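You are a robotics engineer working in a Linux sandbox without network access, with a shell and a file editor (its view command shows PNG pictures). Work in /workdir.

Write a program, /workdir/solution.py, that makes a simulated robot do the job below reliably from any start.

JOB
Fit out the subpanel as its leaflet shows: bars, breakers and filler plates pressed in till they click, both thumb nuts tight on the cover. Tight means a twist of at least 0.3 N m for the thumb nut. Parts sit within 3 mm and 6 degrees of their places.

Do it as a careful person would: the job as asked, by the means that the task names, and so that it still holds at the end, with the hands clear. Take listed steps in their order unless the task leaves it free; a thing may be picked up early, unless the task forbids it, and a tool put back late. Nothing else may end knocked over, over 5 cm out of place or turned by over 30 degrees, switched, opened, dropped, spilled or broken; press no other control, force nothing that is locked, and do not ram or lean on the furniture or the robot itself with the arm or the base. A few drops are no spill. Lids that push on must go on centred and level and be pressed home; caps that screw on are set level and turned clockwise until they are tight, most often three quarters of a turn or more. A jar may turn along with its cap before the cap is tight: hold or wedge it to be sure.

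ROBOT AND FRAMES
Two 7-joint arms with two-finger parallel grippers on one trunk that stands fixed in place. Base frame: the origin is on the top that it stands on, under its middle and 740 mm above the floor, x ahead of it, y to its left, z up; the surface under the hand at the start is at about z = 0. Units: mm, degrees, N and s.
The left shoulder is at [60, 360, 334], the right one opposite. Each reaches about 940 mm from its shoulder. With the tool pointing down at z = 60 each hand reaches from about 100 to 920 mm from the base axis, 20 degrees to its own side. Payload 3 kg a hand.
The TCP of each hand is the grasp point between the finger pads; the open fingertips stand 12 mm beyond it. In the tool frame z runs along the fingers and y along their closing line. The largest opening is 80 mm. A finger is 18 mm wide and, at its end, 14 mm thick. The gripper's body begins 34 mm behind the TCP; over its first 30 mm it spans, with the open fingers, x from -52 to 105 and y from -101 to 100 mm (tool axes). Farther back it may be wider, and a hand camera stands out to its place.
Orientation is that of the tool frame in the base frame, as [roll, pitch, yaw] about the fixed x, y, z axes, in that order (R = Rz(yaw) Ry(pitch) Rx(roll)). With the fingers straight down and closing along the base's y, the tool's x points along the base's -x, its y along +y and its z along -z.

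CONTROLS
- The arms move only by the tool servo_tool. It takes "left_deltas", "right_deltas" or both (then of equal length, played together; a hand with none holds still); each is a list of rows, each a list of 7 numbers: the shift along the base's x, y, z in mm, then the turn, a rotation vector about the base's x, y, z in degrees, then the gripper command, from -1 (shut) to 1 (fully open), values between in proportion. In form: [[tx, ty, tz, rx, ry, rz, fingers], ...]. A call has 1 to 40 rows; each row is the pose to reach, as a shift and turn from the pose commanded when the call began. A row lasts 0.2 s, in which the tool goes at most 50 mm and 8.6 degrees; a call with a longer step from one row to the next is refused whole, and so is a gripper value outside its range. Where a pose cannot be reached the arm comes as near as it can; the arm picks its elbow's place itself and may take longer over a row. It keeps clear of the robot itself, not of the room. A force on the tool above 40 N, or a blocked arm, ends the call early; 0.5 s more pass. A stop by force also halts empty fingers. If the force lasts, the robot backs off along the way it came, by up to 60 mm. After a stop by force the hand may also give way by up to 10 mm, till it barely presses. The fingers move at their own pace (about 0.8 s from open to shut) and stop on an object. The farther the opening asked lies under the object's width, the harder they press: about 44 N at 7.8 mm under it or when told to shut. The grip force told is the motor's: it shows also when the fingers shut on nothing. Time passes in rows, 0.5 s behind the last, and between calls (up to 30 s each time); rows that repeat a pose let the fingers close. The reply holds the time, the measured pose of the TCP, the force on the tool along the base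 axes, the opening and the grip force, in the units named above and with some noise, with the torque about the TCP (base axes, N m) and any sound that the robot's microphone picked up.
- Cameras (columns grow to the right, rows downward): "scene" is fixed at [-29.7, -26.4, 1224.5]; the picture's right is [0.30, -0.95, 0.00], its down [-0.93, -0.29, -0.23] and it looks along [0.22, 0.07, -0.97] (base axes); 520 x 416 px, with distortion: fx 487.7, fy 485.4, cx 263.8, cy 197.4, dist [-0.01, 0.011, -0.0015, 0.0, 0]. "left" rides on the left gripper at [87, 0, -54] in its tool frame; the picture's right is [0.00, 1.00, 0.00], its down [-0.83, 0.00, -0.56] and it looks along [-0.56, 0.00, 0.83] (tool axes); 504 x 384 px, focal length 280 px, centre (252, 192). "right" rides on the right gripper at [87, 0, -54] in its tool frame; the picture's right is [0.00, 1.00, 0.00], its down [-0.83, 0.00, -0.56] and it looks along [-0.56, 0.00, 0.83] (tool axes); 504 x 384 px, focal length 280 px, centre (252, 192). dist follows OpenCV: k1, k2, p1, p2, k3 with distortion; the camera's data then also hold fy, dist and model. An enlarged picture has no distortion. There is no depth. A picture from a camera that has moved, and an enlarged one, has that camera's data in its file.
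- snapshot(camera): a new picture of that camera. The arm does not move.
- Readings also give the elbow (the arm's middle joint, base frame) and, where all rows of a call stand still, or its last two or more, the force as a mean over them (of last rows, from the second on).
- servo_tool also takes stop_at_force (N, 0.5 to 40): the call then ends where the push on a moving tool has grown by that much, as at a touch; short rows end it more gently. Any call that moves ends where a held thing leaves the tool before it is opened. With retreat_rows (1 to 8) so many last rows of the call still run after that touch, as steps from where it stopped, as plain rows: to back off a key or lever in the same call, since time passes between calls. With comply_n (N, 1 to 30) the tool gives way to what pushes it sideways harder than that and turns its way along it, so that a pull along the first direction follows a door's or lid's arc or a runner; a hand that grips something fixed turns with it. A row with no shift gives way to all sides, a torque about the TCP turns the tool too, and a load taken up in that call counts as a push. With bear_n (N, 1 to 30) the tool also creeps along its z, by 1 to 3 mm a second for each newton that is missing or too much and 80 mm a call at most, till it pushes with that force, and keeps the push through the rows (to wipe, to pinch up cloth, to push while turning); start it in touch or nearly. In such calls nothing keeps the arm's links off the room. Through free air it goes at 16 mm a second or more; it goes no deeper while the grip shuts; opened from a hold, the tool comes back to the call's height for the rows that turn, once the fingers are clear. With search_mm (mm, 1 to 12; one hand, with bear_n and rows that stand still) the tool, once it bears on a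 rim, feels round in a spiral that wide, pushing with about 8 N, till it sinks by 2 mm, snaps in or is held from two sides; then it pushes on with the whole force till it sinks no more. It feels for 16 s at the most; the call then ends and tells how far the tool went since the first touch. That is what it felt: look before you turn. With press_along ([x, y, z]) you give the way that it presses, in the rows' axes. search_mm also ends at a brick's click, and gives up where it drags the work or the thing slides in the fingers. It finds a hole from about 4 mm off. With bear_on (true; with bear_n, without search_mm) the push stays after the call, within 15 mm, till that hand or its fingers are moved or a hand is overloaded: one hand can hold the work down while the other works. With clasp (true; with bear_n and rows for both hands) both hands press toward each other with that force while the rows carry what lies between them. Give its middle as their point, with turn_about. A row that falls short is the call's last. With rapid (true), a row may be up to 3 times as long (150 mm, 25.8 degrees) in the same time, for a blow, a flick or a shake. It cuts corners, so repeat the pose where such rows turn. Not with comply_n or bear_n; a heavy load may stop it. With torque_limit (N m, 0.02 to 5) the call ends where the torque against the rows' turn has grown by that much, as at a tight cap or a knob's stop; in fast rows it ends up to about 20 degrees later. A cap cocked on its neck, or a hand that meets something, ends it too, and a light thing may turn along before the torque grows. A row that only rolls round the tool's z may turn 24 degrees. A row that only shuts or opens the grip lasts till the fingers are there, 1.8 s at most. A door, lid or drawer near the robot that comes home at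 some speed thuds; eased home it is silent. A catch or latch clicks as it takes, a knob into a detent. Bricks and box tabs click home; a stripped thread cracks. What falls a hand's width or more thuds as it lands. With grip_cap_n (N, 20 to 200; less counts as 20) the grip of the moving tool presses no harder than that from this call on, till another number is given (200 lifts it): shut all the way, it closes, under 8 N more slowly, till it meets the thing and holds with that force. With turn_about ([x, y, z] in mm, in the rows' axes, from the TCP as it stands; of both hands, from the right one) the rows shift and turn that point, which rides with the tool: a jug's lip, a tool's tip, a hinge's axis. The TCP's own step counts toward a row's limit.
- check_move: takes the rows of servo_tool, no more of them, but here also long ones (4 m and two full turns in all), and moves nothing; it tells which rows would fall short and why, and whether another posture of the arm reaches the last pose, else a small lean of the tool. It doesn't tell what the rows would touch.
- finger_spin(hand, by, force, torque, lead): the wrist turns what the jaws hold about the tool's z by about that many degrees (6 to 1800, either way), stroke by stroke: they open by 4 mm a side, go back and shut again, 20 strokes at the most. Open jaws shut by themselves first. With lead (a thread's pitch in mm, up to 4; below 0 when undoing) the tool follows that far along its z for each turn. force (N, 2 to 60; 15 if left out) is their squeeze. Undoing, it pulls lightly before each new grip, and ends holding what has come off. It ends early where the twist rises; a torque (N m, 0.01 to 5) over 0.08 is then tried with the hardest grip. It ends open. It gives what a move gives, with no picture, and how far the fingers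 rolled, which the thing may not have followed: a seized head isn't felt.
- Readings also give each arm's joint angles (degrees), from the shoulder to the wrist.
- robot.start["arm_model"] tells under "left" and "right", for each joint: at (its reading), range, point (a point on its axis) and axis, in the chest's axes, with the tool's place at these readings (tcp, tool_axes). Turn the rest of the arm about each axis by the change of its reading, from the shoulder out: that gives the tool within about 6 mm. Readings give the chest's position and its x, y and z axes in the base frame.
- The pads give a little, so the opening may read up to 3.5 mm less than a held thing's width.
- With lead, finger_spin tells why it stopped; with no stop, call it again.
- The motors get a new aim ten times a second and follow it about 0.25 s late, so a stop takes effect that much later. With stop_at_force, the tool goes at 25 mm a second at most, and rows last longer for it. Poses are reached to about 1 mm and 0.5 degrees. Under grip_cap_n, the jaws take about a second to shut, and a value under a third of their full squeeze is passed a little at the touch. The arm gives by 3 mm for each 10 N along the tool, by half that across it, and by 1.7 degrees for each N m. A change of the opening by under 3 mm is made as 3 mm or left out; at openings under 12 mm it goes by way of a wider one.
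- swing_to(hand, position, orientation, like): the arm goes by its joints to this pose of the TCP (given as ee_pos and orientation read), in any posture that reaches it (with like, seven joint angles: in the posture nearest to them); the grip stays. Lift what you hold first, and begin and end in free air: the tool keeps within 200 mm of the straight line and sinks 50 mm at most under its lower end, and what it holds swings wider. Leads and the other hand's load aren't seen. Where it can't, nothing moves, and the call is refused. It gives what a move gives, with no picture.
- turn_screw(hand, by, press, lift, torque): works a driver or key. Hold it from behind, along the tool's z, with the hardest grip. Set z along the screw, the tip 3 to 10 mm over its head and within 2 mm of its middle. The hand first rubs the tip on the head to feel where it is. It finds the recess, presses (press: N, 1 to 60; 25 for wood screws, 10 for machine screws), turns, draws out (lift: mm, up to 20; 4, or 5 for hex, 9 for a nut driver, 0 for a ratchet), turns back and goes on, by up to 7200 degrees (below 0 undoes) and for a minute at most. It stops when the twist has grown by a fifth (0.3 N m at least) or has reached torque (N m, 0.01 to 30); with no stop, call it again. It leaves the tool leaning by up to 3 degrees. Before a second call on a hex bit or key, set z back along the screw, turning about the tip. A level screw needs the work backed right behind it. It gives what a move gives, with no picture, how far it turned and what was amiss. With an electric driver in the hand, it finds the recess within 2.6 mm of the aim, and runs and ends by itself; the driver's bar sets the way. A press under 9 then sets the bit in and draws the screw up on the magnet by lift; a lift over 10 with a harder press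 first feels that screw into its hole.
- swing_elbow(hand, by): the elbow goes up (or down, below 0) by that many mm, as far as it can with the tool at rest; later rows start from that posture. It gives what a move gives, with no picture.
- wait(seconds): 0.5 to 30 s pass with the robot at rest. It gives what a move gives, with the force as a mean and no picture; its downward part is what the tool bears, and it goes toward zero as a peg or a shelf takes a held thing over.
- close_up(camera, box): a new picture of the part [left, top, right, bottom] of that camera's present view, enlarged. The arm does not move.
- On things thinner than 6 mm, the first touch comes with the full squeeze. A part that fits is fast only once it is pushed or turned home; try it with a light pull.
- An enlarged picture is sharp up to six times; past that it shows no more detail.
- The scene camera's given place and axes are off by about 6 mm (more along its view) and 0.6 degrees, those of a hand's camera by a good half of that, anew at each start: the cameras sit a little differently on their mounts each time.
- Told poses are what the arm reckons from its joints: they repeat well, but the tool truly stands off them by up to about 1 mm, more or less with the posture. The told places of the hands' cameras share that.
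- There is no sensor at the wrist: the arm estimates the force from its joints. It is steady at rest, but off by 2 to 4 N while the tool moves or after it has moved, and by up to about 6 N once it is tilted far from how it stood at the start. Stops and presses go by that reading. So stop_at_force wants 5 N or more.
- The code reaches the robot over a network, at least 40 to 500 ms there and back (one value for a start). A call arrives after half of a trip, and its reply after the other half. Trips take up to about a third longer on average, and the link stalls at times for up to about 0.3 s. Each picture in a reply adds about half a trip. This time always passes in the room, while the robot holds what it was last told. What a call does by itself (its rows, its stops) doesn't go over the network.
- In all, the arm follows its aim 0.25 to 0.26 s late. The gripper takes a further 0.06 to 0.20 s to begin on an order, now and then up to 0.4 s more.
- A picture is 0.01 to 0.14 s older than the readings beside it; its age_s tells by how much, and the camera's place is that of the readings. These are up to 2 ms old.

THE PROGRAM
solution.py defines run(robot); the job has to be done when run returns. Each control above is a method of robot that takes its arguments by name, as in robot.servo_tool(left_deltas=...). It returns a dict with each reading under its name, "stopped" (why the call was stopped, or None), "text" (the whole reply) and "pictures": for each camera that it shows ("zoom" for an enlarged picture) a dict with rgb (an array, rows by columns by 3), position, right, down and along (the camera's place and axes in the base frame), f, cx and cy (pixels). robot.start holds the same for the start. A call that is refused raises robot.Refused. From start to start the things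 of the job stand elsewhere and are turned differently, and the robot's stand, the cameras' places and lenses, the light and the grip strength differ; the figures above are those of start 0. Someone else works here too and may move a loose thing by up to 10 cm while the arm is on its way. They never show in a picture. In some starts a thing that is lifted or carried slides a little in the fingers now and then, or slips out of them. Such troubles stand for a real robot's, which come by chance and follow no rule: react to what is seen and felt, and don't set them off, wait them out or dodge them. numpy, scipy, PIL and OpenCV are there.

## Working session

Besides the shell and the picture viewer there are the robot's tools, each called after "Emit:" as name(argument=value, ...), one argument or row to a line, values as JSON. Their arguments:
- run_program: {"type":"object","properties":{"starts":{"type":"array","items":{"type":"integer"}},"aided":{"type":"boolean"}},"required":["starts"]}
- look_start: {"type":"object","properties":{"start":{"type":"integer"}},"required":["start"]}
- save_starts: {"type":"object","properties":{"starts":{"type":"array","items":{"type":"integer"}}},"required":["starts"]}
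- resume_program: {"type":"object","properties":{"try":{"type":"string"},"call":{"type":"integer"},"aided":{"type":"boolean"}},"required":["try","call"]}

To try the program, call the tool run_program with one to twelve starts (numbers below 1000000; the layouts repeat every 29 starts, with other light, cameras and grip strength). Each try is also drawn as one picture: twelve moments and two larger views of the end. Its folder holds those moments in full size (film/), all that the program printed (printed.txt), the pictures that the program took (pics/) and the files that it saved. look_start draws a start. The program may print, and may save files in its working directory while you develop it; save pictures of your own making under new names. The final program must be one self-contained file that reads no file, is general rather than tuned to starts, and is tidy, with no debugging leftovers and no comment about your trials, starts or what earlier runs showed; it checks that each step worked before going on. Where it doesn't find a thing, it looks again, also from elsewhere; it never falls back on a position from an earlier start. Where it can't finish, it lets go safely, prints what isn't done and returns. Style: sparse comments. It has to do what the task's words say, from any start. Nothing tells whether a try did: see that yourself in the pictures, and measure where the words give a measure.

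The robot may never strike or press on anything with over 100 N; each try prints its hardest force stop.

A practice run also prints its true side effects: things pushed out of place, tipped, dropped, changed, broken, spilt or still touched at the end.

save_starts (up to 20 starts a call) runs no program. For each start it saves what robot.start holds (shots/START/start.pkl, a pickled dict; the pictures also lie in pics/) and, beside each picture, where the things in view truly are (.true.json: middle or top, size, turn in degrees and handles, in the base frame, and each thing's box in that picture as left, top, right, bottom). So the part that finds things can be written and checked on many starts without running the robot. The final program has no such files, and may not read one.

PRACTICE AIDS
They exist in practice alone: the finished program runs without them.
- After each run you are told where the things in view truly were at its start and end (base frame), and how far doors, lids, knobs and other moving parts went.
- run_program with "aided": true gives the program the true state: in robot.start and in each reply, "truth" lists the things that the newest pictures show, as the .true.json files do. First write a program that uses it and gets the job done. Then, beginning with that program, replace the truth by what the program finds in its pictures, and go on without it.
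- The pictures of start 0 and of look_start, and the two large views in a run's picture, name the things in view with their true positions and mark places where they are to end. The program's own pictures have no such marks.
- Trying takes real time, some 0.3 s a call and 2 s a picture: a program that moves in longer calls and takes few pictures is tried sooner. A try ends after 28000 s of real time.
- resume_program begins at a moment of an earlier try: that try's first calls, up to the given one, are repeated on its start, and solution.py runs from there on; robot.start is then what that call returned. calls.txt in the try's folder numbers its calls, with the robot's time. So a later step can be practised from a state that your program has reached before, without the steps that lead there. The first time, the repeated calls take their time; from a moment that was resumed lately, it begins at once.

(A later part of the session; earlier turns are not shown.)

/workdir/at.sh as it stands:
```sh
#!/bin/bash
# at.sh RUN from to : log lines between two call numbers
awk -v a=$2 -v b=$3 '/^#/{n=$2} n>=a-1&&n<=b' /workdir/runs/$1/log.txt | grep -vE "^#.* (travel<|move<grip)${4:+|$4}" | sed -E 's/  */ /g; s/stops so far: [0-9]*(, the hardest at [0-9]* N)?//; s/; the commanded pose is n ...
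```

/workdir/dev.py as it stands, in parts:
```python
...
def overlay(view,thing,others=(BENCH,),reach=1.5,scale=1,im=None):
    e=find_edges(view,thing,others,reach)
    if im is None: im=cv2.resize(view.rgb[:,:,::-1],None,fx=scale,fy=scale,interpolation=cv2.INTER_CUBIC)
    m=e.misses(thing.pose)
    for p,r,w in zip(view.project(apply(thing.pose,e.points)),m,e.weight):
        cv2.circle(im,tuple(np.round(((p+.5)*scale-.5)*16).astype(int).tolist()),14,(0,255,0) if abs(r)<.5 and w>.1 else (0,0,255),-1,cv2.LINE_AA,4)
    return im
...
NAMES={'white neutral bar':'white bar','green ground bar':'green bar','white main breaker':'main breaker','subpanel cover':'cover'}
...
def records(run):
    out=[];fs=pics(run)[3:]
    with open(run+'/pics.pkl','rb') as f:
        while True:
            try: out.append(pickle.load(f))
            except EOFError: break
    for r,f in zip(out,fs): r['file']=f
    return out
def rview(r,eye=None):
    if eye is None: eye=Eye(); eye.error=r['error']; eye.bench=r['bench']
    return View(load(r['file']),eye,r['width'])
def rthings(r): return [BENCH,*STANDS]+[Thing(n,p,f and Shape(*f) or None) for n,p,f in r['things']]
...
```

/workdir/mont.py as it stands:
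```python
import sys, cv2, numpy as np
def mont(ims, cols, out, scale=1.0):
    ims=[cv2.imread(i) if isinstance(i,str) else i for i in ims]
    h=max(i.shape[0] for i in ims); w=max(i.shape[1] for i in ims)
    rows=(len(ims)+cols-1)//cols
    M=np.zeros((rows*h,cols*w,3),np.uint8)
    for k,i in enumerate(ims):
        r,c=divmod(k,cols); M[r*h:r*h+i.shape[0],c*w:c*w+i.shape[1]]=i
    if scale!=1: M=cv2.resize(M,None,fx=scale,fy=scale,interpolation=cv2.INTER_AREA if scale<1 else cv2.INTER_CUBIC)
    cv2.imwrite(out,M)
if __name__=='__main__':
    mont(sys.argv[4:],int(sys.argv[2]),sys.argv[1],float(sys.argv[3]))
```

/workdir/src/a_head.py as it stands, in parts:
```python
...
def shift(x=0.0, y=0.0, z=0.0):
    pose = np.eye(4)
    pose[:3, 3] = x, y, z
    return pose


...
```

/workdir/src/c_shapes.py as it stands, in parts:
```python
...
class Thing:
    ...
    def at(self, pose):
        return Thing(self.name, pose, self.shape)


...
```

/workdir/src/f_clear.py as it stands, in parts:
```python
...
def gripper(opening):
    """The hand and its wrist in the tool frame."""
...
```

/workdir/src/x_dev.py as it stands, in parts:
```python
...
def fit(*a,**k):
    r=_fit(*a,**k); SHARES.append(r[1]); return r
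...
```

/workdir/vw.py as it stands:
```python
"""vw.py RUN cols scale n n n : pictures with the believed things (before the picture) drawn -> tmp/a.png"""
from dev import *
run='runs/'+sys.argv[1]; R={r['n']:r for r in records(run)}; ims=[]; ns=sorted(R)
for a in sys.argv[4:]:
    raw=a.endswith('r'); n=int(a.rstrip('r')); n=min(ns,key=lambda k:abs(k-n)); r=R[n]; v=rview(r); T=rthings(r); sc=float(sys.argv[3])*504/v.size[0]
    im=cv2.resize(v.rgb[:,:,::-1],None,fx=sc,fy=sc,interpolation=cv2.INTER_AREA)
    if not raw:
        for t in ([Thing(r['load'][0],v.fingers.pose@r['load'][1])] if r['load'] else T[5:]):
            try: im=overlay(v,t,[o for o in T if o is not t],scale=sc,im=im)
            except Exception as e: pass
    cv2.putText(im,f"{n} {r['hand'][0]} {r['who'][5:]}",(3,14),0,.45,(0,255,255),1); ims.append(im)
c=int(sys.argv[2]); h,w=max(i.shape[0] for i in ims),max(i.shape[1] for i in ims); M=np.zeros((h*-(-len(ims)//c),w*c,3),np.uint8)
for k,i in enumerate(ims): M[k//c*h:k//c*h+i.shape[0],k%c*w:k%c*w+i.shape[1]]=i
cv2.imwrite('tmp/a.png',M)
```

```bash
cd /workdir && export OMP_NUM_THREADS=1; W=170 ./at.sh 026_start94 183 205 | head -40; python3 vw.py 026_start94 3 0.8 186r 194r 198r 202r 235r 462r 463r 464r 465r
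```

```text
# 183 l look<take_stock<g snapshot
AUDIT ok cover [260.97 618.84 30.25] 0.17 8.17 8 0.54
AUDIT ok rest [281.96 529.22 9. ] 0.22 0.01 0 0.24
AUDIT ok thumb nut [343.63 408.34 9. ] 0.5 0.0 0 0.69
AUDIT ok thumb nut [438.14 220. 9. ] 0.14 0.0 0 0.81
AUDIT ok blue breaker [242.79 -237.89 12.55] 3.22 90.0 90 0.65
AUDIT ok blue breaker [221.12 -116.61 12.55] 2.9 90.0 90 0.72
AUDIT ok filler plate [450.95 -15.14 11. ] 3.26 0.0 0 0.88
AUDIT ok blue breaker [393.23 -132.21 12.55] 2.88 90.0 90 0.76
AUDIT ok green bar [554.46 -110.76 7.41] 3.55 102.0 102 0.77
AUDIT ok main breaker [484.41 103.49 25.25] 1.67 90.0 90 0.67
AUDIT ok red breaker [555.59 -215.16 12.55] 2.42 90.0 90 0.66
AUDIT ok yellow breaker [352.56 -330.61 12.55] 2.47 90.0 90 0.79
AUDIT ok white bar [506.54 264.26 7.41] 0.91 102.0 102 0.54
AUDIT MISSED ('red breaker', (139.0, 203.0, 12.0))
AUDIT MISSED ('filler plate', (327.0, -37.0, 11.0))
>> put_in white bar call 183 t 282.5
>> drag white bar [506.54 264.26 7.41] left 2.16 [-50. 86.6 0. 0. 0. 0. ] 0 [0. 19.27 5. ] [-0. -1. 0.]
# 184 l swing<travel<hover 289.0 [512.6 261.8 126.7] F [-0.3 2.3 0.2] w 80.0 
# 187 l look<confirm<drag close_up
 locate 0.9s ['white bar'] [506.54 264.26 7.41] -> white bar [506.11 264.6 7.41] z [-0.86 0.47 -0.21] x [-0.48 -0.88 0. ] 0.54
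# 189 l move<feel<drag 299.5 [512.6 262. 34.8] F [0.5 0.7 0.1] w 0.0 s10
# 190 l move<feel<drag 301.8 [512.7 261.1 28.4] F [1.2 0.6 1.2] w 0.0 s7 stopped in row 8 (left hand): the force on the tool changed by as much as was asked; the commande
# 191 l move<drag<g 305.9 [464.1 346.4 28.4] F [1.3 -1.9 8.9] w 0.0 {'bear_n': 10, 'press_along': [0, 0, -1]}
# 192 l move<dip<__exit__ 308.6 [462.1 347.8 122.9] F [0.4 1.5 0.1] w 0.0 
# 194 l look<confirm<drag close_up
 locate 0.9s ['white bar'] [458.07 349.66 7.36] -> None
SETBACK 194 the white bar is not where it was
>> take_stock [458.07 349.66] 
# 195 l swing<travel<face 314.5 [468.6 360. 249.7] F [-0.5 2.2 -0.6] w 79.6 
# 197 l look<take_stock<g snapshot
# 198 l look<take_stock<g close_up
 locate 2.1s ['main breaker', 'white bar'] [445.76 321.56 15. ] -> white bar [456.4 350.13 7.41] z [-0.85 0.48 -0.21] x [-0.49 -0.87 0. ] 0.51
>> pick white bar [456.4 350.13 7.41] left 9.11 24 [-38. 8.52 12. ] [0.26 -0.97 -0. ]
# 199 l swing<travel<hover 321.2 [476.4 385. 116.2] F [0.2 1.2 0.2] w 79.6 
# 202 l look<confirm<pick close_up
 locate 0.7s ['white bar'] [456.4 350.13 7.41] -> None
SETBACK 202 the white bar is not where it was
>> take_stock [456.4 350.13] 
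# 203 l swing<travel<face 326.9 [456.6 364.4 249.5] F [1. 1.6 -1.1] w 79.6 
```

View /workdir/tmp/a.png

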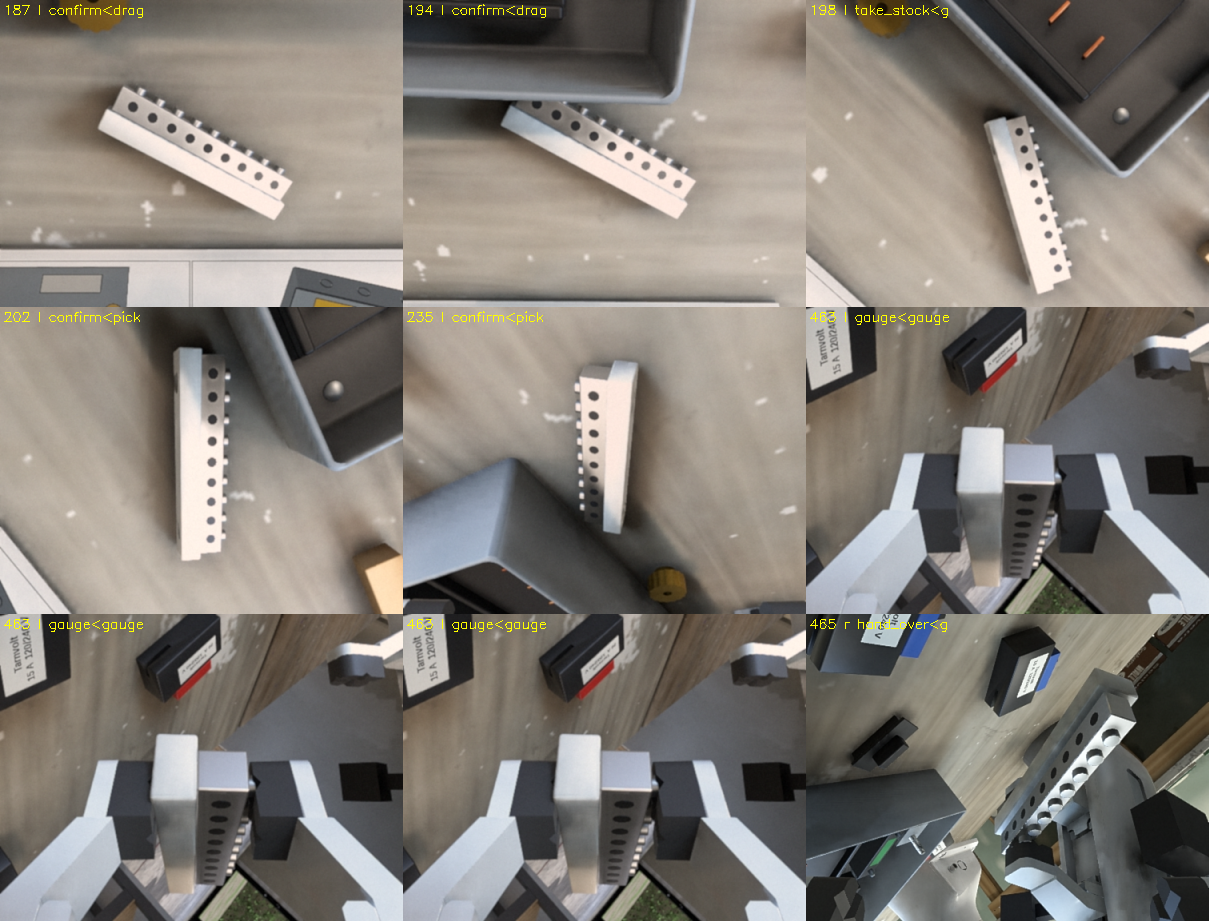

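```bash
cd /workdir && cat src/e_find.py
```

```text
# ---------------------------------------------------------------- finding things

# How things come to rest, and how likely each way is.
RESTS = {
    "breaker": [(np.eye(4), 1), (turn(Y, -90), 1), (turn(Y, 90), 1), *[(turn(X, angle), 0.85) for angle in (90, -90, 137, -137, -155)]],
    "bar": [(np.eye(4), 1), (turn(X, 102), 1), (turn(X, 180), 0.75)],
    "plate": [(np.eye(4), 1), (turn(Y, 80), 0.9), (turn(Y, 122), 0.9), (turn(Y, 180), 0.8)],
    "nut": [(np.eye(4), 1), *[(turn(X, angle), 0.9) for angle in (90, 49, 180)]],
}
KEY_PAINTS = {"red breaker": RED, "blue breaker": BLUE, "yellow breaker": YELLOW, "green bar": GREEN,
              "thumb nut": BRASS, "main breaker": WHITE, "white bar": WHITE, "filler plate": BLACK}
WORK_LOW, WORK_HIGH = np.array([-40, -680]), np.array([780, 820])
TRUST = operator.attrgetter("trust")


def settled(shape, pose, floor=0.0):
    return shift(z=floor - apply(pose, shape.edges[0])[:, 2].min()) @ pose


def search(view, name, spot, others, spread, floor=0.0, yaws=range(0, 360, 15)):
    """Tries the thing in all its resting poses round a spot; gives the best scores with their poses and odds."""
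    shape = SHAPES[name]
    thing, origin = Thing(name, np.eye(4)), view.pose[:3, 3]
    cell = max(1.5, 0.38 * np.sqrt(shape.radius), shape.radius / 24)
    inner = int(1.25 * shape.radius / cell) + 2
    outer = inner + int(spread / cell)
    ticks = np.arange(-outer, outer + 1) * cell
    plane = np.stack(np.meshgrid(spot[0] + ticks, spot[1] + ticks, [floor + 15]), -1)[:, :, 0]
    rays, pixels = unit(plane - origin), view.project(plane)
    depth, behind, _ = (v.reshape(plane.shape[:2]) for v in cast([view.fingers, *others], origin, rays.reshape(-1, 3)))
    misfits = np.array([sample(image, pixels) for image in view.misfits])
    clear = view.inside(pixels) & (behind != ANY) & (origin[2] + depth * rays[..., 2] < floor + 8)
    unexplained = np.take_along_axis(misfits, behind[None], 0)[0] * clear
    gains = ((unexplained - misfits) * clear).astype(np.float32)
    core = rays[outer - inner:outer + inner + 1, outer - inner:outer + inner + 1]

    def attempt(lying, yaw):
        pose = shift(*spot[:2]) @ turn(Z, yaw) @ lying
        _, paints, hit = (v.reshape(core.shape[:2]) for v in cast([thing.at(pose)], origin, core.reshape(-1, 3)))
        body = (hit == 0).astype(np.float32)
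        score = -0.5 * cv2.matchTemplate(unexplained, cv2.dilate(body, np.ones((5, 5))) - body, cv2.TM_CCORR)
        for paint in set(shape.paints) - {ANY}:
            score += cv2.matchTemplate(gains[paint], (paints == paint).astype(np.float32), cv2.TM_CCORR)
        _, best, _, place = cv2.minMaxLoc(score)
        return best * cell ** 2, shift(*(np.array(place) - (outer - inner)) * cell) @ pose, yaw

    results, by_score = [], operator.itemgetter(0)
    for rest, odds in RESTS.get(thing.kind, [(np.eye(4), 1)]):
        lying = settled(shape, rest, floor)
        lying = shift(*-apply(lying, shape.middle)[:2]) @ lying
        rough = max((attempt(lying, yaw) for yaw in yaws), key=by_score)[2]
        score, pose, _ = max((attempt(lying, rough + fine) for fine in range(-9, 10, 3)), key=by_score)
        results.append((score * odds, pose, odds))
    return sorted(results, key=by_score, reverse=True)


def agreement(view, thing, others):
    """How well the picture's colours bear out the thing (1 at best), the area they explain and the share in sight."""
    origin = view.pose[:3, 3]
    corners = view.project(apply(thing.pose, thing.shape.corners))
    scale = view.focal / apply(inverse(view.pose), thing.middle)[2]
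    cell = max(0.8, thing.shape.radius / 50)
    low, high = np.clip([corners.min(0) - 6 * scale, corners.max(0) + 6 * scale], -view.size, 2 * view.size)
    if scale <= 0 or (high - low).min() < 3 * cell * scale:
        return 0.0, 0.0, 0.0
    pixels = np.stack(np.meshgrid(*[np.arange(a, b, cell * scale) for a, b in zip(low, high)]), -1)
    rays = view.rays(pixels).reshape(-1, 3)
    depth, paints, _ = (v.reshape(pixels.shape[:2]) for v in cast([thing], origin, rays))
    back, behind, _ = (v.reshape(pixels.shape[:2]) for v in cast([view.fingers, *others], origin, rays))
    body = np.isfinite(depth)
    seen = body & (depth < back + 1) & view.inside(pixels) & (paints != ANY)
    if seen.sum() < 20:
        return 0.0, 0.0, 0.0
    misfits = np.array([sample(image, pixels) for image in view.misfits])
    own, other = (np.take_along_axis(misfits, v[None], 0)[0] for v in (paints, behind))
    # Upright faces are lit by the bench and take on its colour.
    height = np.where(body, depth, 0) * rays[:, 2].reshape(body.shape)
    own = np.where(np.hypot(*np.gradient(height)) > 0.4 * cell, np.minimum(own, misfits[TABLE] + 0.1), own)
    ring = (cv2.dilate(body.astype(np.uint8), np.ones((11, 11))) > cv2.dilate(body.astype(np.uint8), np.ones((5, 5))))
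    ring &= view.inside(pixels) & (behind != ANY)
    spill = other[ring].sum() / max(ring.sum(), 20)
    worst = max(own[seen & (paints == paint)].sum() / max((seen & (paints == paint)).sum(), 0.1 * seen.sum())
                for paint in np.unique(paints[seen]))
    gain = ((other - own)[seen].sum() - 0.5 * other[ring].sum()) * cell ** 2
    return 1 - max(0.5 * (own[seen].mean() + worst), 0.8 * spill), gain, seen.sum() / body.sum()


def spots(view, paint, others):
    """Middles of the patches of a paint that nothing known accounts for, the largest first."""
    pixels = np.argwhere((view.misfits[paint] < 0.3) & (view.misfits[TABLE] > 0.6))[:, ::-1]
    origin, rays = view.pose[:3, 3], view.rays(pixels)
    ground = origin + rays * ((15 - origin[2]) / np.minimum(rays[:, 2:], -0.1))
    keep = ((ground[:, :2] > WORK_LOW) & (ground[:, :2] < WORK_HIGH)).all(1) & (rays[:, 2] < -0.7)
    pixels, rays, ground = pixels[keep], rays[keep], ground[keep]
    scale = view.focal / origin[2]
    for nudge in 4 * np.array([X, -X, Y, -Y]):
        keep = cast([view.fingers, *others], origin + nudge, rays)[1] == TABLE
        pixels, rays, ground = pixels[keep], rays[keep], ground[keep]
    mask = np.zeros(view.size[::-1], np.uint8)
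    mask[pixels[:, 1], pixels[:, 0]] = 1
    labels = cv2.connectedComponents(cv2.dilate(mask, np.ones((int(6 * scale) + 1,) * 2)))[1][pixels[:, 1], pixels[:, 0]]
    areas = np.bincount(labels) / scale ** 2
    least = 400 if paint in (BLACK, WHITE) else 120
    return [np.median(ground[labels == k], 0) for k in np.argsort(-areas) if least < areas[k] < 6000]


def judged(view, name, pose, others):
    """The thing fitted from that pose, with how far it can be trusted and how much of the picture it explains."""
    thing, fits = Thing(name, pose), []
    for yaw in (0, 8, -8):
        guess = thing.at(nudged(pose, np.r_[0, 0, 0, yaw * Z], shift(*thing.middle)))
        fits.append(fit(guess, [view], others, reaches=(5, 4, 2.5, 1.5, 1)))
        if not 0.4 < fits[0][1] < 0.7:
            break
    thing.pose, share = max(fits, key=operator.itemgetter(1))
    match, gain, sight = agreement(view, thing, others)
    possible = gaps(thing.pose[None], thing.shape, others)[0] > -7
    thing.trust = match * share * min(1, sight / 0.8) * possible
    return thing, gain * (0.5 + share) * match


def locate(view, names, spot, others, spread=45, hint=None):
    """The best borne-out thing with one of the names near the spot; None if there is none."""
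    best, most = None, 0.0
    for name in names:
        found = search(view, name, spot, others, spread)
        guesses = [(pose, odds) for score, pose, odds in found[:4] if score > max(50, 0.6 * found[0][0])]
        for pose, odds in guesses + ([] if hint is None else [(hint.pose, 1.05)]):
            thing, merit = judged(view, name, pose, others)
            if thing.trust > (np.clip(0.6 * hint.trust, 0.18, 0.3) if odds > 1 else 0.42) and merit * odds > most:
                best, most = thing, merit * odds
    return best


class Survey:
    """A view, with how much better than the known things each paint explains its pixels."""

    def __init__(self, view, others):
        self.view, misfits = view, np.array(view.misfits)[:, ::2, ::2]
        self.rays = view.rays(np.stack(np.meshgrid(*[np.arange(0, size, 2) for size in view.size]), -1))
        hits = cast([view.fingers, *others], view.pose[:3, 3], self.rays.reshape(-1, 3))
        self.depth, behind, _ = (values.reshape(misfits.shape[1:]) for values in hits)
        known = np.take_along_axis(misfits, behind[None], 0)
        shaded = np.where(np.isin(behind, (GREY, WHITE, METAL)), misfits[BLACK] + 0.15, 1)
        self.gains = (np.minimum(known, shaded) - misfits) * (behind != ANY)
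        self.gains[WHITE:COPPER] *= 2

    def seeds(self, paint, count):
        """Points that may lie on something unknown of this paint."""
        odds = cv2.erode(self.gains[paint], np.ones((3, 3))).clip(1e-3).astype(float).ravel() ** 4
        rays, origin = CHANCE.choice(self.rays.reshape(-1, 3), count, p=odds / odds.sum()), self.view.pose[:3, 3]
        return origin + rays * (CHANCE.uniform(5, 105, (count, 1)) - origin[2]) / rays[:, 2:]

    def score(self, poses, points, normals, paints):
        local = (inverse(self.view.pose) @ poses).astype(np.float32)
        places = local[:, :3, :3] @ points.T.astype(np.float32) + local[:, :3, 3:]
        depth = np.linalg.norm(places, axis=1)
        facing = -(local[:, :3, :3] @ normals.T.astype(np.float32) * places).sum(1) / depth
        pixels = (self.view.centre[:, None] + self.view.focal * places[:, :2] / places[:, 2:]).transpose(0, 2, 1)
        inside = self.view.inside(pixels)
        columns, rows = (pixels / 2 + 0.5).astype(int).transpose(2, 0, 1) * inside
        return (self.gains[paints, rows, columns] * facing.clip(0) * inside * (depth < self.depth[rows, columns] + 3)).sum(1)


def tumbled(views, name, others):
    """A part at whatever height and tilt it has come to rest, as well as views from several sides bear one out."""
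    shape, surveys = SHAPES[name], [Survey(view, others) for view in views]
    points, _, paints = shape.skin
    ground = np.stack(np.meshgrid(*map(np.arange, WORK_LOW, WORK_HIGH, (3, 3)), [0], indexing="ij"), -1)[:, :, 0]
    heights = 1e6 - cast(others, 1e6 * Z, unit(ground - 1e6 * Z).reshape(-1, 3))[0].reshape(ground.shape[:2])

    def score(poses, stride=1):
        x, y, z = (poses[:, :3, :3] @ points[::stride].T + poses[:, :3, 3:]).transpose(1, 0, 2)
        sunk = sample(heights, (np.stack([y, x], -1) - WORK_LOW[::-1]) / 3) - z
        seen = [survey.score(poses, *[values[::stride] for values in shape.skin]) for survey in surveys]
        return np.mean(seen, 0) - (sunk / 10 - 0.2).clip(0, 1).sum(1)

    def shaken(poses, size):
        jolts = np.tile(np.eye(4), (len(poses), 1, 1))
        jolts[:, :3, :3] = Rotation.from_rotvec(CHANCE.normal(0, 2 * size / shape.radius, (len(poses), 3))).as_matrix()
        jolts[:, :3, 3] = shape.middle - jolts[:, :3, :3] @ shape.middle + CHANCE.normal(0, size, (len(poses), 3))
        return poses @ jolts

    poses = np.tile(np.eye(4), (8000 * len(views), 1, 1))
    poses[:, :3, :3] = Rotation.from_quat(CHANCE.normal(size=(len(poses), 4))).as_matrix()
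    anchors = CHANCE.choice(points[paints == KEY_PAINTS[name]], len(poses))
    poses[:, :3, 3] = np.concatenate([survey.seeds(KEY_PAINTS[name], 8000) for survey in surveys]) - (poses[:, :3, :3] @ anchors[..., None])[..., 0]
    scores = score(poses, 5)
    for count, size, stride in ((400, 0.12, 3), (100, 0.06, 2), (30, 0.025, 1)):
        poses = poses[np.argsort(-scores)[:count]]
        scores = score(poses, stride)
        for _ in range(50):
            trials = shaken(poses, size * shape.radius)
            gained = score(trials, stride) - scores
            poses[gained > 0], scores = trials[gained > 0], scores + gained.clip(0)
    found = []
    for pose in poses[np.argsort(-scores)]:
        part = Thing(name, pose)
        if len(found) < 10 and all(max(apart(nearest_twin(part, other.pose), other.pose)) > 8 for other in found):
            part.pose, share = fit(part, views, others, FREE, (6, 5, 4, 3, 2, 1.5, 1))
            matches, gains, sights = np.transpose([agreement(view, part, others) for view in views])
            possible = abs(gaps(part.pose[None], shape, others)[0]) < 7 and gains.sum() > 0
            part.trust = share * (matches @ sights) / max(sights.sum(), 1.5) * possible
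            found.append(part)
    return max(found, key=TRUST)


def twins(thing):
    """The thing's pose and all others that its symmetry makes the same."""
    if thing.kind == "nut":
        return [thing.pose @ turn(Z, yaw) for yaw in range(0, 360, 30)]
    return [thing.pose, thing.pose @ turn(Z, 180)] if thing.kind in ("bar", "plate") else [thing.pose]


def nearest_twin(thing, pose):
    twin = min(twins(thing), key=lambda twin: apart(twin, pose)[1])
    return twin @ turn(Z, between(twin, pose)[3:] @ twin[:3, 2]) if thing.kind == "nut" else twin
```

```bash
cd /workdir && export OMP_NUM_THREADS=1; W=200 ./at.sh 026_start94 459 482 | head -40; cat dev.py | head -70
```

```text
# 458 l swing<travel<hand_over 764.0 [288.3 -99.9 227.8] F [-1.1 1. -0.3] w 23.4 
# 459 l swing<travel<hand_over 765.4 [380.2 -100.8 150.5] F [-0.1 1.6 -0.6] w 23.4 
# 461 r swing<travel<hand_over 770.0 [468.8 -130.8 178.7] F [0. -0.7 0.7] w 80.0 
# 463 l look<gauge<gauge close_up
 gauge 0.1s True 0.94 0.94 [48.95 11.39 11.86] [-0.6 -0.8 -0. ]
# 465 r look<hand_over<g close_up
# 467 r move<feel<hand_over 776.5 [447.2 -131.9 159.4] F [1.9 1. 1.3] w 35.9 s10
# 468 r move<feel<hand_over 779.6 [427.5 -132. 143.5] F [0.9 0.9 -0.5] w 35.9 s10 stopped in row 12 (right hand): the force on the tool changed by as much as was asked; the commanded pose now lies on 
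# 469 r move<hand_over<g 781.5 [469.6 -131.3 178.2] F [-0.3 0.4 -0.7] w 35.9 
SETBACK 469 the white bar was not passed over
>> hand_over 16 [0. 0. 15.92] [0.26 -0. -0.97]
# 470 r swing<travel<park 786.2 [331.9 -749.4 400. ] F [0.7 1.9 -0.7] w 35.9 
# 472 l swing<travel<hand_over 788.4 [380.1 -100. 150.1] F [-0.9 0.7 -0.9] w 23.4 
# 474 r swing<travel<hand_over 793.0 [469.1 -131.1 178.8] F [1.2 -0.6 -1.6] w 35.9 
# 476 l look<gauge<gauge close_up
 gauge 0.1s True 0.94 0.94 [49. 11.35 11.83] [-0.6 -0.8 -0. ]
# 478 r look<hand_over<g close_up
# 480 r move<feel<hand_over 799.9 [447.3 -131. 159.8] F [1.3 1.1 0.9] w 35.8 s10
# 481 r move<feel<hand_over 802.9 [427.5 -130.8 143.8] F [0.9 0.6 1.1] w 35.8 s10 stopped in row 12 (right hand): the force on the tool changed by as much as was asked; the commanded pose now lies on 
# 482 r move<hand_over<g 804.8 [470.3 -130.2 178.8] F [-2.2 2.2 -2. ] w 35.8 
SETBACK 482 the white bar was not passed over
>> hand_over 16 [0. 0. 15.92] [0.26 -0. -0.97]
import glob,json,sys,time,pickle
for _f in sorted(glob.glob('/workdir/src/[a-w]_*.py')): exec(compile(open(_f).read(),_f,'exec'))
from cam import load
from mont import mont
np.set_printoptions(precision=2,suppress=True,linewidth=200)
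def pics(run): return sorted(glob.glob(run+'/pics/*.png'),key=lambda f:int(f.split('/')[-1].split('_')[0]))
def overlay(view,thing,others=(BENCH,),reach=1.5,scale=1,im=None):
    e=find_edges(view,thing,others,reach)
    if im is None: im=cv2.resize(view.rgb[:,:,::-1],None,fx=scale,fy=scale,interpolation=cv2.INTER_CUBIC)
    m=e.misses(thing.pose)
    for p,r,w in zip(view.project(apply(thing.pose,e.points)),m,e.weight):
        cv2.circle(im,tuple(np.round(((p+.5)*scale-.5)*16).astype(int).tolist()),14,(0,255,0) if abs(r)<.5 and w>.1 else (0,0,255),-1,cv2.LINE_AA,4)
    return im
def v6(T): return between(np.eye(4),T)
NAMES={'white neutral bar':'white bar','green ground bar':'green bar','white main breaker':'main breaker','subpanel cover':'cover'}
def truth_poses(t):
    """candidate poses of a truth entry"""
    n=NAMES.get(t['name'],t['name'])
    if n not in SHAPES: return n,[]
    sh=SHAPES[n]; c=np.array(t['centre'],float)
    if 'breaker' in n and t['tilt']>45: Rs=[turn(Z,t['yaw']+k)@turn(Y,-90) for k in range(0,360,10)]; c[2]=sh.halves[0][0]
    elif 'bar' in n and t['tilt']>45: Rs=[turn(Z,t['yaw'])@turn(X,s*t['tilt']) for s in (1,-1)]; c[2]=7.4
    else: Rs=[turn(Z,t['yaw'])]
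    return n,[shift(*c)@R@shift(*-sh.middle) for R in Rs]
import re,os
def calls(run,pat):
    """(number, hand) of picture calls whose log line matches"""
    return [(int(l.split()[1]),l.split()[2]) for l in open(run+'/log.txt') if l.startswith('#') and re.search(pat,l) and ('close_up' in l or 'snapshot' in l)]
def picfile(run,n):
    ns=[c[0] for c in calls(run,'')]; return pics(run)[3:][ns.index(n)]
def world(run):
    w=pickle.load(open(run+'/world.pkl','rb')); E={}
    for h,(err,b) in zip('lr',w['eyes']): E[h]=Eye(); E[h].error=err; E[h].bench=b
    return [Thing(n,p,f and Shape(*f) or None) for n,p,f in w['things']],E,w
def after(run,pat,cpat='close_up|snapshot'):
    """(call number, hand, line) of the last picture before each log line that matches"""
    out=[];last=None
    for l in open(run+'/log.txt'):
        if l.startswith('#') and re.search(cpat,l): last=(int(l.split()[1]),l.split()[2])
        if re.search(pat,l) and last: out.append((*last,' '.join(l.split())))
    return out
def records(run):
    out=[];fs=pics(run)[3:]
    with open(run+'/pics.pkl','rb') as f:
        while True:
            try: out.append(pickle.load(f))
            except EOFError: break
    for r,f in zip(out,fs): r['file']=f
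    return out
def rview(r,eye=None):
    if eye is None: eye=Eye(); eye.error=r['error']; eye.bench=r['bench']
    return View(load(r['file']),eye,r['width'])
def rthings(r): return [BENCH,*STANDS]+[Thing(n,p,f and Shape(*f) or None) for n,p,f in r['things']]
class Fake:
    def __init__(s,n): s.start=pickle.load(open(f'/workdir/shots/{n%29}/start.pkl','rb'))
```

```bash
cd /workdir
export OMP_NUM_THREADS=1; sed -n 1,208p src/c_shapes.py | grep -n "" | sed -n 95,208p | cut -d: -f2-
```

```text
PITCH, ROW_Y, PLATE_Z, RIM_Z = 25.4, 28.0, 15.0, 61.0
HOLDER_X, HOLDER_Y, HOLDER_Z = 66.0, -52.0, 29.0
STUD_X, STUD_Y, STUD_TOP = 151.0, -20.0, 81.0
SLOTS = (np.arange(10) - 4.5) * PITCH


def breaker(paint, poles=1):
    half = poles * PITCH / 2 - 0.2
    return Shape((BLACK, span(half), span(38), (0, 44)),
                 (paint, span(half), span(23), (44, 58)),
                 (BLACK, span(half - 6.3), (-8.5, -1), (58, 69)),
                 (WHITE, span(0.1, half), (-29.5, 17.5), (15.6, 38)))


def bar(paint, screws):
    return Shape((paint, span(50), span(8), (0, 10)),
                 (METAL, span(48), span(5.5), (10, 21.5)),
                 *[(screws, span(3, x), span(3), (21.5, 24), 2) for x in range(-40, 41, 10)],
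                 *[(BLACK, span(2.3, x), span(0.1, y), span(2.3, 15.8), 1) for x in range(-40, 41, 10) for y in (-5.5, 5.5)])


def panel():
    blocks = [(GREY, span(168), span(88), (0, 3)), (BLACK, span(131), span(44.2, ROW_Y), (3, PLATE_Z))]
    blocks += [(paint, span(1.1, x), span(7, 48.5), z) for x in SLOTS for paint, z in ((BLACK, (PLATE_Z, 27)), (COPPER, span(0.1, 27)))]
    for side, paint in ((-1, WHITE), (1, GREEN)):
        x = side * HOLDER_X
        blocks += [(GREY, span(1, side * 169), span(90), (0, RIM_Z)), (GREY, span(168), span(1, side * 89), (0, RIM_Z)),
                   (BLACK, span(131), span(2.7, ROW_Y + side * 41.5), (PLATE_Z, 23)),
                   (BLACK, span(50, x), span(10, HOLDER_Y), (3, HOLDER_Z)),
                   (paint, span(25, x), span(6, HOLDER_Y), span(0.1, HOLDER_Z)),
                   (GREY, (side * 141, side * 168), span(12, STUD_Y), (RIM_Z - 2, RIM_Z)),
                   (GREY, span(3, side * STUD_X), span(3, STUD_Y), (RIM_Z, STUD_TOP), 2)]
    return Shape(*blocks)


def finger_blocks(opening, margin=0.0):
    inner = opening / 2 - margin
    steps = [(9, 0, 14, -6, 12), (9.5, 7, 19, -14, -6), (10, 11, 24, -22, -14), (10.5, 11, 27, -36, -22)]
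    return [(ANY, span(half + margin), (side * (inner + near), side * (inner + far + 2 * margin)), (back, front + margin))
            for half, near, far, back, front in steps for side in (-1, 1)]


SHAPES = {
    "white bar": bar(WHITE, METAL),
    "green bar": bar(GREEN, GREEN),
    "main breaker": breaker(WHITE, 2),
    "red breaker": breaker(RED),
    "blue breaker": breaker(BLUE),
    "yellow breaker": breaker(YELLOW),
    "filler plate": Shape((BLACK, span(11), span(23.3), (0, 7.5)),
                          (BLACK, span(12.4), span(28), (7.5, 10)),
                          (BLACK, span(5), span(14), (10, 22))),
    "thumb nut": Shape((BRASS, span(13.2), span(13.2), (6, 18), 2), (BRASS, span(8), span(8), (0, 6), 2),
                       *[(BLACK, span(3.2), span(3.2), span(0.1, z), 2) for z in (0, 18)]),
    "cover": Shape((GREY, span(170), (-90, ROW_Y - 24.3), (0, 3)), (GREY, span(170), (ROW_Y + 24.3, 90), (0, 3)),
                   *[(GREY, (side * 128.4, side * 170), span(24.3, ROW_Y), (0, 3)) for side in (-1, 1)],
                   *[(ANY, span(3.6, side * STUD_X), span(3.6, STUD_Y), span(0.1, 3), 2) for side in (-1, 1)],
                   (BLACK, span(35), span(7, -21), (3, 25)),
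                   (WHITE, span(45, -85), span(14, -64), span(0.1, 3)),
                   (YELLOW, span(45, 85), span(14, -64), span(0.1, 3))),
    "panel": panel(),
    "rest": Shape((WOOD, span(10), span(110), (0, 18)), *[(WOOD, span(85), span(10, y), (0, 18)) for y in (-120, 120)]),
    "leaflet": Shape((WHITE, span(210), (0, 300), (-3, 0)), (ANY, span(208), (0, 300), (-170, -3))),
}


@dataclass(eq=False)
class Thing:
    name: str
    pose: np.ndarray
    shape: Shape = None
    trust: float = 1.0

    def __post_init__(self):
        self.shape = self.shape or SHAPES[self.name]

    @property
    def kind(self):
        return self.name.split()[-1]

    @property
    def middle(self):
        return apply(self.pose, self.shape.middle)

    def distance(self, points):
        return self.shape.distance(apply(inverse(self.pose), points))

    def at(self, pose):
        return Thing(self.name, pose, self.shape)


BENCH = Thing("bench", np.eye(4), Shape((TABLE, (-100, 900), span(1000), (-40, 0))))
CLUTTER = BENCH.at(shift(z=65))
STANDS = [Thing("back of the bench", shift(750) @ turn(Y, 28), Shape((ANY, (0, 150), span(1000), (0, 300)))),
          Thing("mast", np.eye(4), Shape((ANY, span(57), span(57), (0, 70), 2), (ANY, (-130, 76), span(36), (60, 105)),
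                                         (ANY, (-150, 25), span(25), (105, 900)))),
          *[Thing("arm base", shift(60, y, 0), Shape((ANY, span(76), span(76), (0, 400), 2),
                                                     (ANY, (-155, 0), span(96), (0, 22)),
                                                     (ANY, (-140, 0), span(76), (0, 140)))) for y in (360, -360)]]


def cast(things, origin, rays):
    """Distance, paint and index of the first thing along each ray."""
    depth, paint, which = np.full(len(rays), np.inf), np.full(len(rays), ANY), np.full(len(rays), -1)
    for index, thing in enumerate(things):
        towards = thing.middle - origin
        near = np.flatnonzero(towards @ towards - np.maximum(rays @ towards, 0) ** 2 < thing.shape.radius ** 2)
        if len(near):
            distance, colour = thing.shape.cast(apply(inverse(thing.pose), origin), rays[near] @ thing.pose[:3, :3])
            first = distance < depth[near]
            depth[near[first]], paint[near[first]], which[near[first]] = distance[first], colour[first], index
    return depth, paint, which
```

```bash
cd /workdir && export OMP_NUM_THREADS=1; cat > tmp/h1.py <<'E'
import sys; sys.path.insert(0,'/workdir')
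from dev import *
ims=[]
for run in sorted(glob.glob('runs/'+sys.argv[1])):
    R=records(run)
    for k,r in enumerate(R):
        if 'hand_over' in r['who'].split('<')[1]:
            g=R[k-1]; vg=rview(g); v=rview(r); T=rthings(r)
            if not g['load']: continue
            part=Thing(g['load'][0],vg.fingers.pose@g['load'][1])
            around=[Thing('hand',vg.fingers.pose,gripper(round(g['width']))),*T]
            pose,share=fit(part,[v],around,(3,3,.1,.05,.05,.3),(5,4,2.5,1.5,1),v.fingers.pose@shift(z=70))
            tr=[t for t in r['truth'] if NAMES.get(t['name'],t['name'])==part.name]
            tc=min(tr,key=lambda t:np.linalg.norm(t['centre']-part.middle))['centre'] if tr else part.middle
            F=v.fingers.pose[:3,:3]
            print(run[5:],r['n'],part.name,round(share,2),(part.at(pose).middle-part.middle)@F,'true',(tc-part.middle)@F)
            if len(sys.argv)>2 and str(r['n']) in sys.argv[2:]: ims+=[overlay(v,part,around),overlay(v,part.at(pose),around)]
            if run.endswith('94') and r['n']>480: break
if ims: cv2.imwrite('tmp/a.png',np.hstack(ims))
E
python3 tmp/h1.py '026*' 478
```

```text
026_start100 168 white bar 0.61 [-1.03 -1.47  0.  ] true [-0.83 -1.84  1.13]
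026_start105 189 white bar 0.65 [-0.72 -1.13 -0.  ] true [ 0.18 -0.83  0.05]
026_start88 242 white bar 0.77 [ 0.36  4.05 -0.  ] true [ 1.99  3.02 -0.39]
026_start90 288 white bar 0.61 [-1.05  0.18  0.  ] true [-1.3   0.22 -0.08]
026_start90 359 green bar 0.83 [-0.17  1.72  0.01] true [-0.35 -0.01 -0.23]
026_start92 190 white bar 0.6 [-0.84 -1.71 -0.  ] true [-0.78 -0.69  0.76]
026_start92 281 green bar 0.68 [ 0.74 -1.26 -0.  ] true [ 0.29 -0.88  0.74]
026_start92 1295 thumb nut 0.81 [-0.52 -0.8  -0.  ] true [-0.2   0.02  1.18]
026_start93 192 white bar 0.43 [-0.98  2.24 -0.  ] true [ 0.79 -1.43  0.87]
026_start93 313 white bar 0.36 [-0.29  2.63 -0.  ] true [-0.13 -0.17 -0.16]
026_start94 465 white bar 0.29 [-1.28  3.07  0.  ] true [-11.77  19.31   3.16]
026_start94 478 white bar 0.28 [-1.35  3.33  0.  ] true [-11.71  18.85   3.74]
026_start94 491 white bar 0.31 [-1.42  2.84 -0.  ] true [-10.93  18.83   3.87]
026_start95 208 white bar 0.7 [-1.14  2.44  0.01] true [-0.89  0.96 -0.52]
026_start95 254 green bar 0.75 [-1.38  2.11  0.02] true [-1.34  1.49  0.6 ]
026_start96 222 white bar 0.59 [ 2.9  -0.43  0.  ] true [ 0.58 -1.53 -0.56]
```

View /workdir/tmp/a.png

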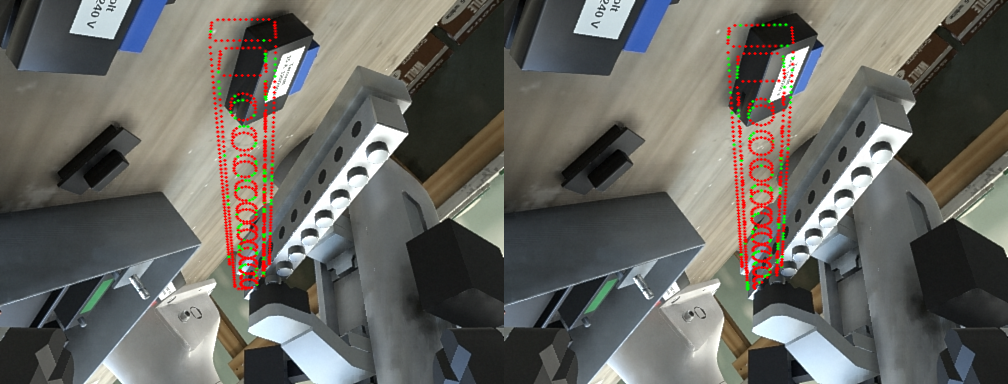

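```bash
cd /workdir && export OMP_NUM_THREADS=1; W=150 ./at.sh 026_start94 443 458 | head -24; python3 vw.py 026_start94 3 0.9 454 463 476
```

```text
# 442 r look<confirm<set_down close_up
 locate 0.9s ['white bar'] [440. -260. 7.41] -> white bar [439.15 -258.65 7.41] z [0.48 0.85 -0.21] x [-0.87 0.49 -0. ] 0.74
SETBACK 442 the white bar lies differently
>> pick white bar [439.15 -258.65 7.41] left 9.74 24 [38. 8.52 12. ] [-0.26 -0.97 -0. ]
# 443 r swing<travel<park 733.5 [332.2 -749.2 400.2] F [0.4 2.4 0.3] w 80.0 
# 445 l swing<travel<hover 736.9 [666.3 503.8 372. ] F [-0.7 0.8 0.1] w 80.0 
# 446 l swing<travel<hover 739.8 [713.4 -5.1 317.5] F [-0.7 0.7 0. ] w 80.0 
# 447 l swing<travel<hover 742.0 [405.5 -238.1 115.8] F [-0.5 0.5 1.1] w 80.0 
# 450 l look<confirm<pick close_up
 locate 1.0s ['white bar'] [439.15 -258.65 7.41] -> white bar [440.39 -258.74 7.41] z [0.48 0.85 -0.21] x [-0.87 0.49 0. ] 0.65
# 452 l move<feel<pick 750.3 [406. -238.7 75.1] F [-0.9 1.3 0.9] w 40.0 s10
# 453 l move<feel<pick 754.2 [405.1 -239.4 16.2] F [0.3 0.8 0.6] w 40.0 s10
# 454 l move<feel<pick 755.3 [407.3 -240.7 16.3] F [-0.2 0.7 0.5] w 40.0 s10
# 456 l move<dip<__exit__ 759.5 [407.5 -240.4 115.9] F [0.1 1.4 -1.4] w 23.4 
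# 457 l look<gauge<gauge close_up
 gauge 1.0s True 0.75 0.95 [49.05 11.29 11.88] [-0.6 -0.8 -0. ]
>> hand_over 16 [0. 0. 15.92] [0.26 -0. -0.97]
# 458 l swing<travel<hand_over 764.0 [288.3 -99.9 227.8] F [-1.1 1. -0.3] w 23.4 
```

View /workdir/tmp/a.png

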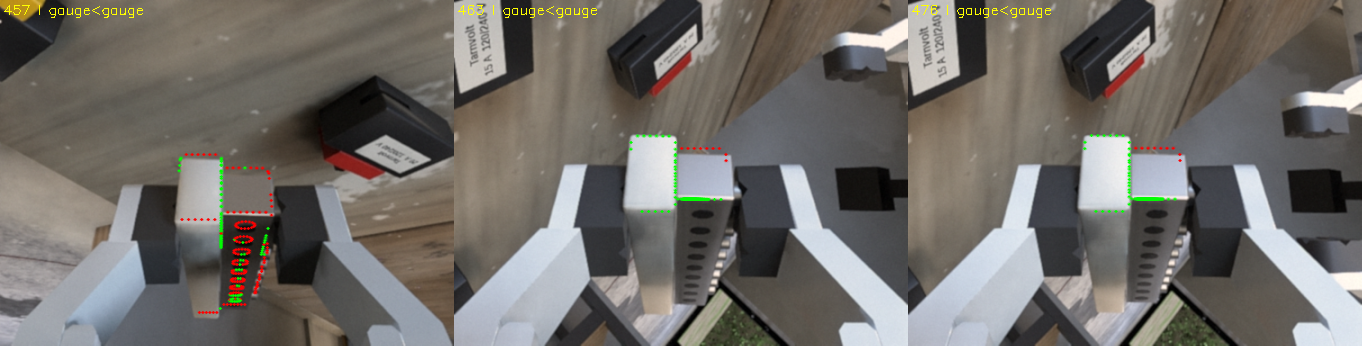

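```bash
cd /workdir
W=330 ./at.sh 026_start90 1148 1163; grep -n "came off" runs/026_start92/log.txt
```

```text
# 1148 r look<gauge<gauge close_up
 gauge 0.1s True 0.94 0.94 [0.99 1.14 16.3 ] [-0. 0. -1.]
# 1149 r look<sight_panel<g close_up
 sight_panel 1.1s 0.71 [-1.6 -0.22 -0.15 0. 0. -0.04]
# 1150 r move<feel<seat 2117.4 [303.5 348.9 156.1] F [-2.1 1.3 0. ] w 25.5 s10 
# 1151 r move<feel<seat 2120.3 [303.2 349.3 108.1] F [-1.5 0.8 1.2] w 25.5 s10 
# 1152 r look<gauge<gauge close_up
 gauge 0.1s True 0.95 0.95 [1.08 1.23 16.35] [-0. 0. -1.]
# 1153 r move<feel<seat 2122.0 [303.3 348.4 103.4] F [-1.3 0.7 0.9] w 25.5 s15 
# 1154 r move<feel<screw_on 2126.2 [303.9 348.8 98.9] F [-1.7 0. 2.3] w 25.5 s6  stopped in row 18 (right hand): the force on the tool changed by as much as was asked; the commanded pose now lies on the row's line, as far along as the tool got
# 1155 r move<bear<screw_on 2131.3 [304.8 351.9 85.6] F [-0.9 0.7 2. ] w 25.5 {'bear_n': 10, 'press_along': [0, 0, -1], 'search_mm': 3} the right tool went since the first touch: [0.9, 2.7, -13.1]  stopped in row 13 (right hand): it sank and bears again, or is held from two sides
# 1156 r move<screw_on<seat 2134.3 [305.6 351.3 85.7] F [0.1 -7.4 4.6] w 25.5 {'bear_n': 6, 'turn_about': [0.2882235160986397, 1.6231615831582076, -7.333980631045534]} 
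# 1157 r move<ease<screw_on 2135.0 [305.6 351.2 85.6] F [1.7 -2.4 1.8] w 25.5 
# 1158 r look<gauge<gauge close_up
 gauge 0.1s True 0.89 0.89 [1.08 1.21 16.39] [-0. 0. -1.]
# 1159 r screw_on<seat<g 2203.4 [304.4 351.7 83.2] F [-0.5 0.2 0.8] w 39.5 {'by': 1800, 'force': 35, 'torque': 0.6, 'lead': 1.0}  fingers rolled: 1121.0 strokes: 7
# 1160 r screw_on<seat<g 2241.8 [312.5 365.4 86.4] F [-0.8 5.7 0.9] w 60.2 {'by': 1800, 'force': 35, 'torque': 0.6, 'lead': 1.0} heard: pop, pop  stopped: the force on the tool passed its limit at 47 N  fingers rolled: 360.0 strokes: 3
# 1161 r screw_on<seat<g 2243.9 [323.3 363.7 85.5] F [2.4 1.7 0.7] w 0.0 {'by': 1800, 'force': 35, 'torque': 0.6, 'lead': 1.0} heard: snap  fingers rolled: 0.0 strokes: 0 stopped: the grip shut on nothing
# 1162 r move<dip<__exit__ 2246.3 [321.3 363.6 181.5] F [0.1 0. 0.7] w 0.0 
SETBACK 1162 the thumb nut came off its stud
>> take_stock [307.2 350.87] ['thumb nut']
# 1163 r swing<travel<park 2251.3 [576. 5.9 565.5] F [-0.4 1.6 0.8] w 0.0 
1205:SETBACK 927 the thumb nut came off its stud
```

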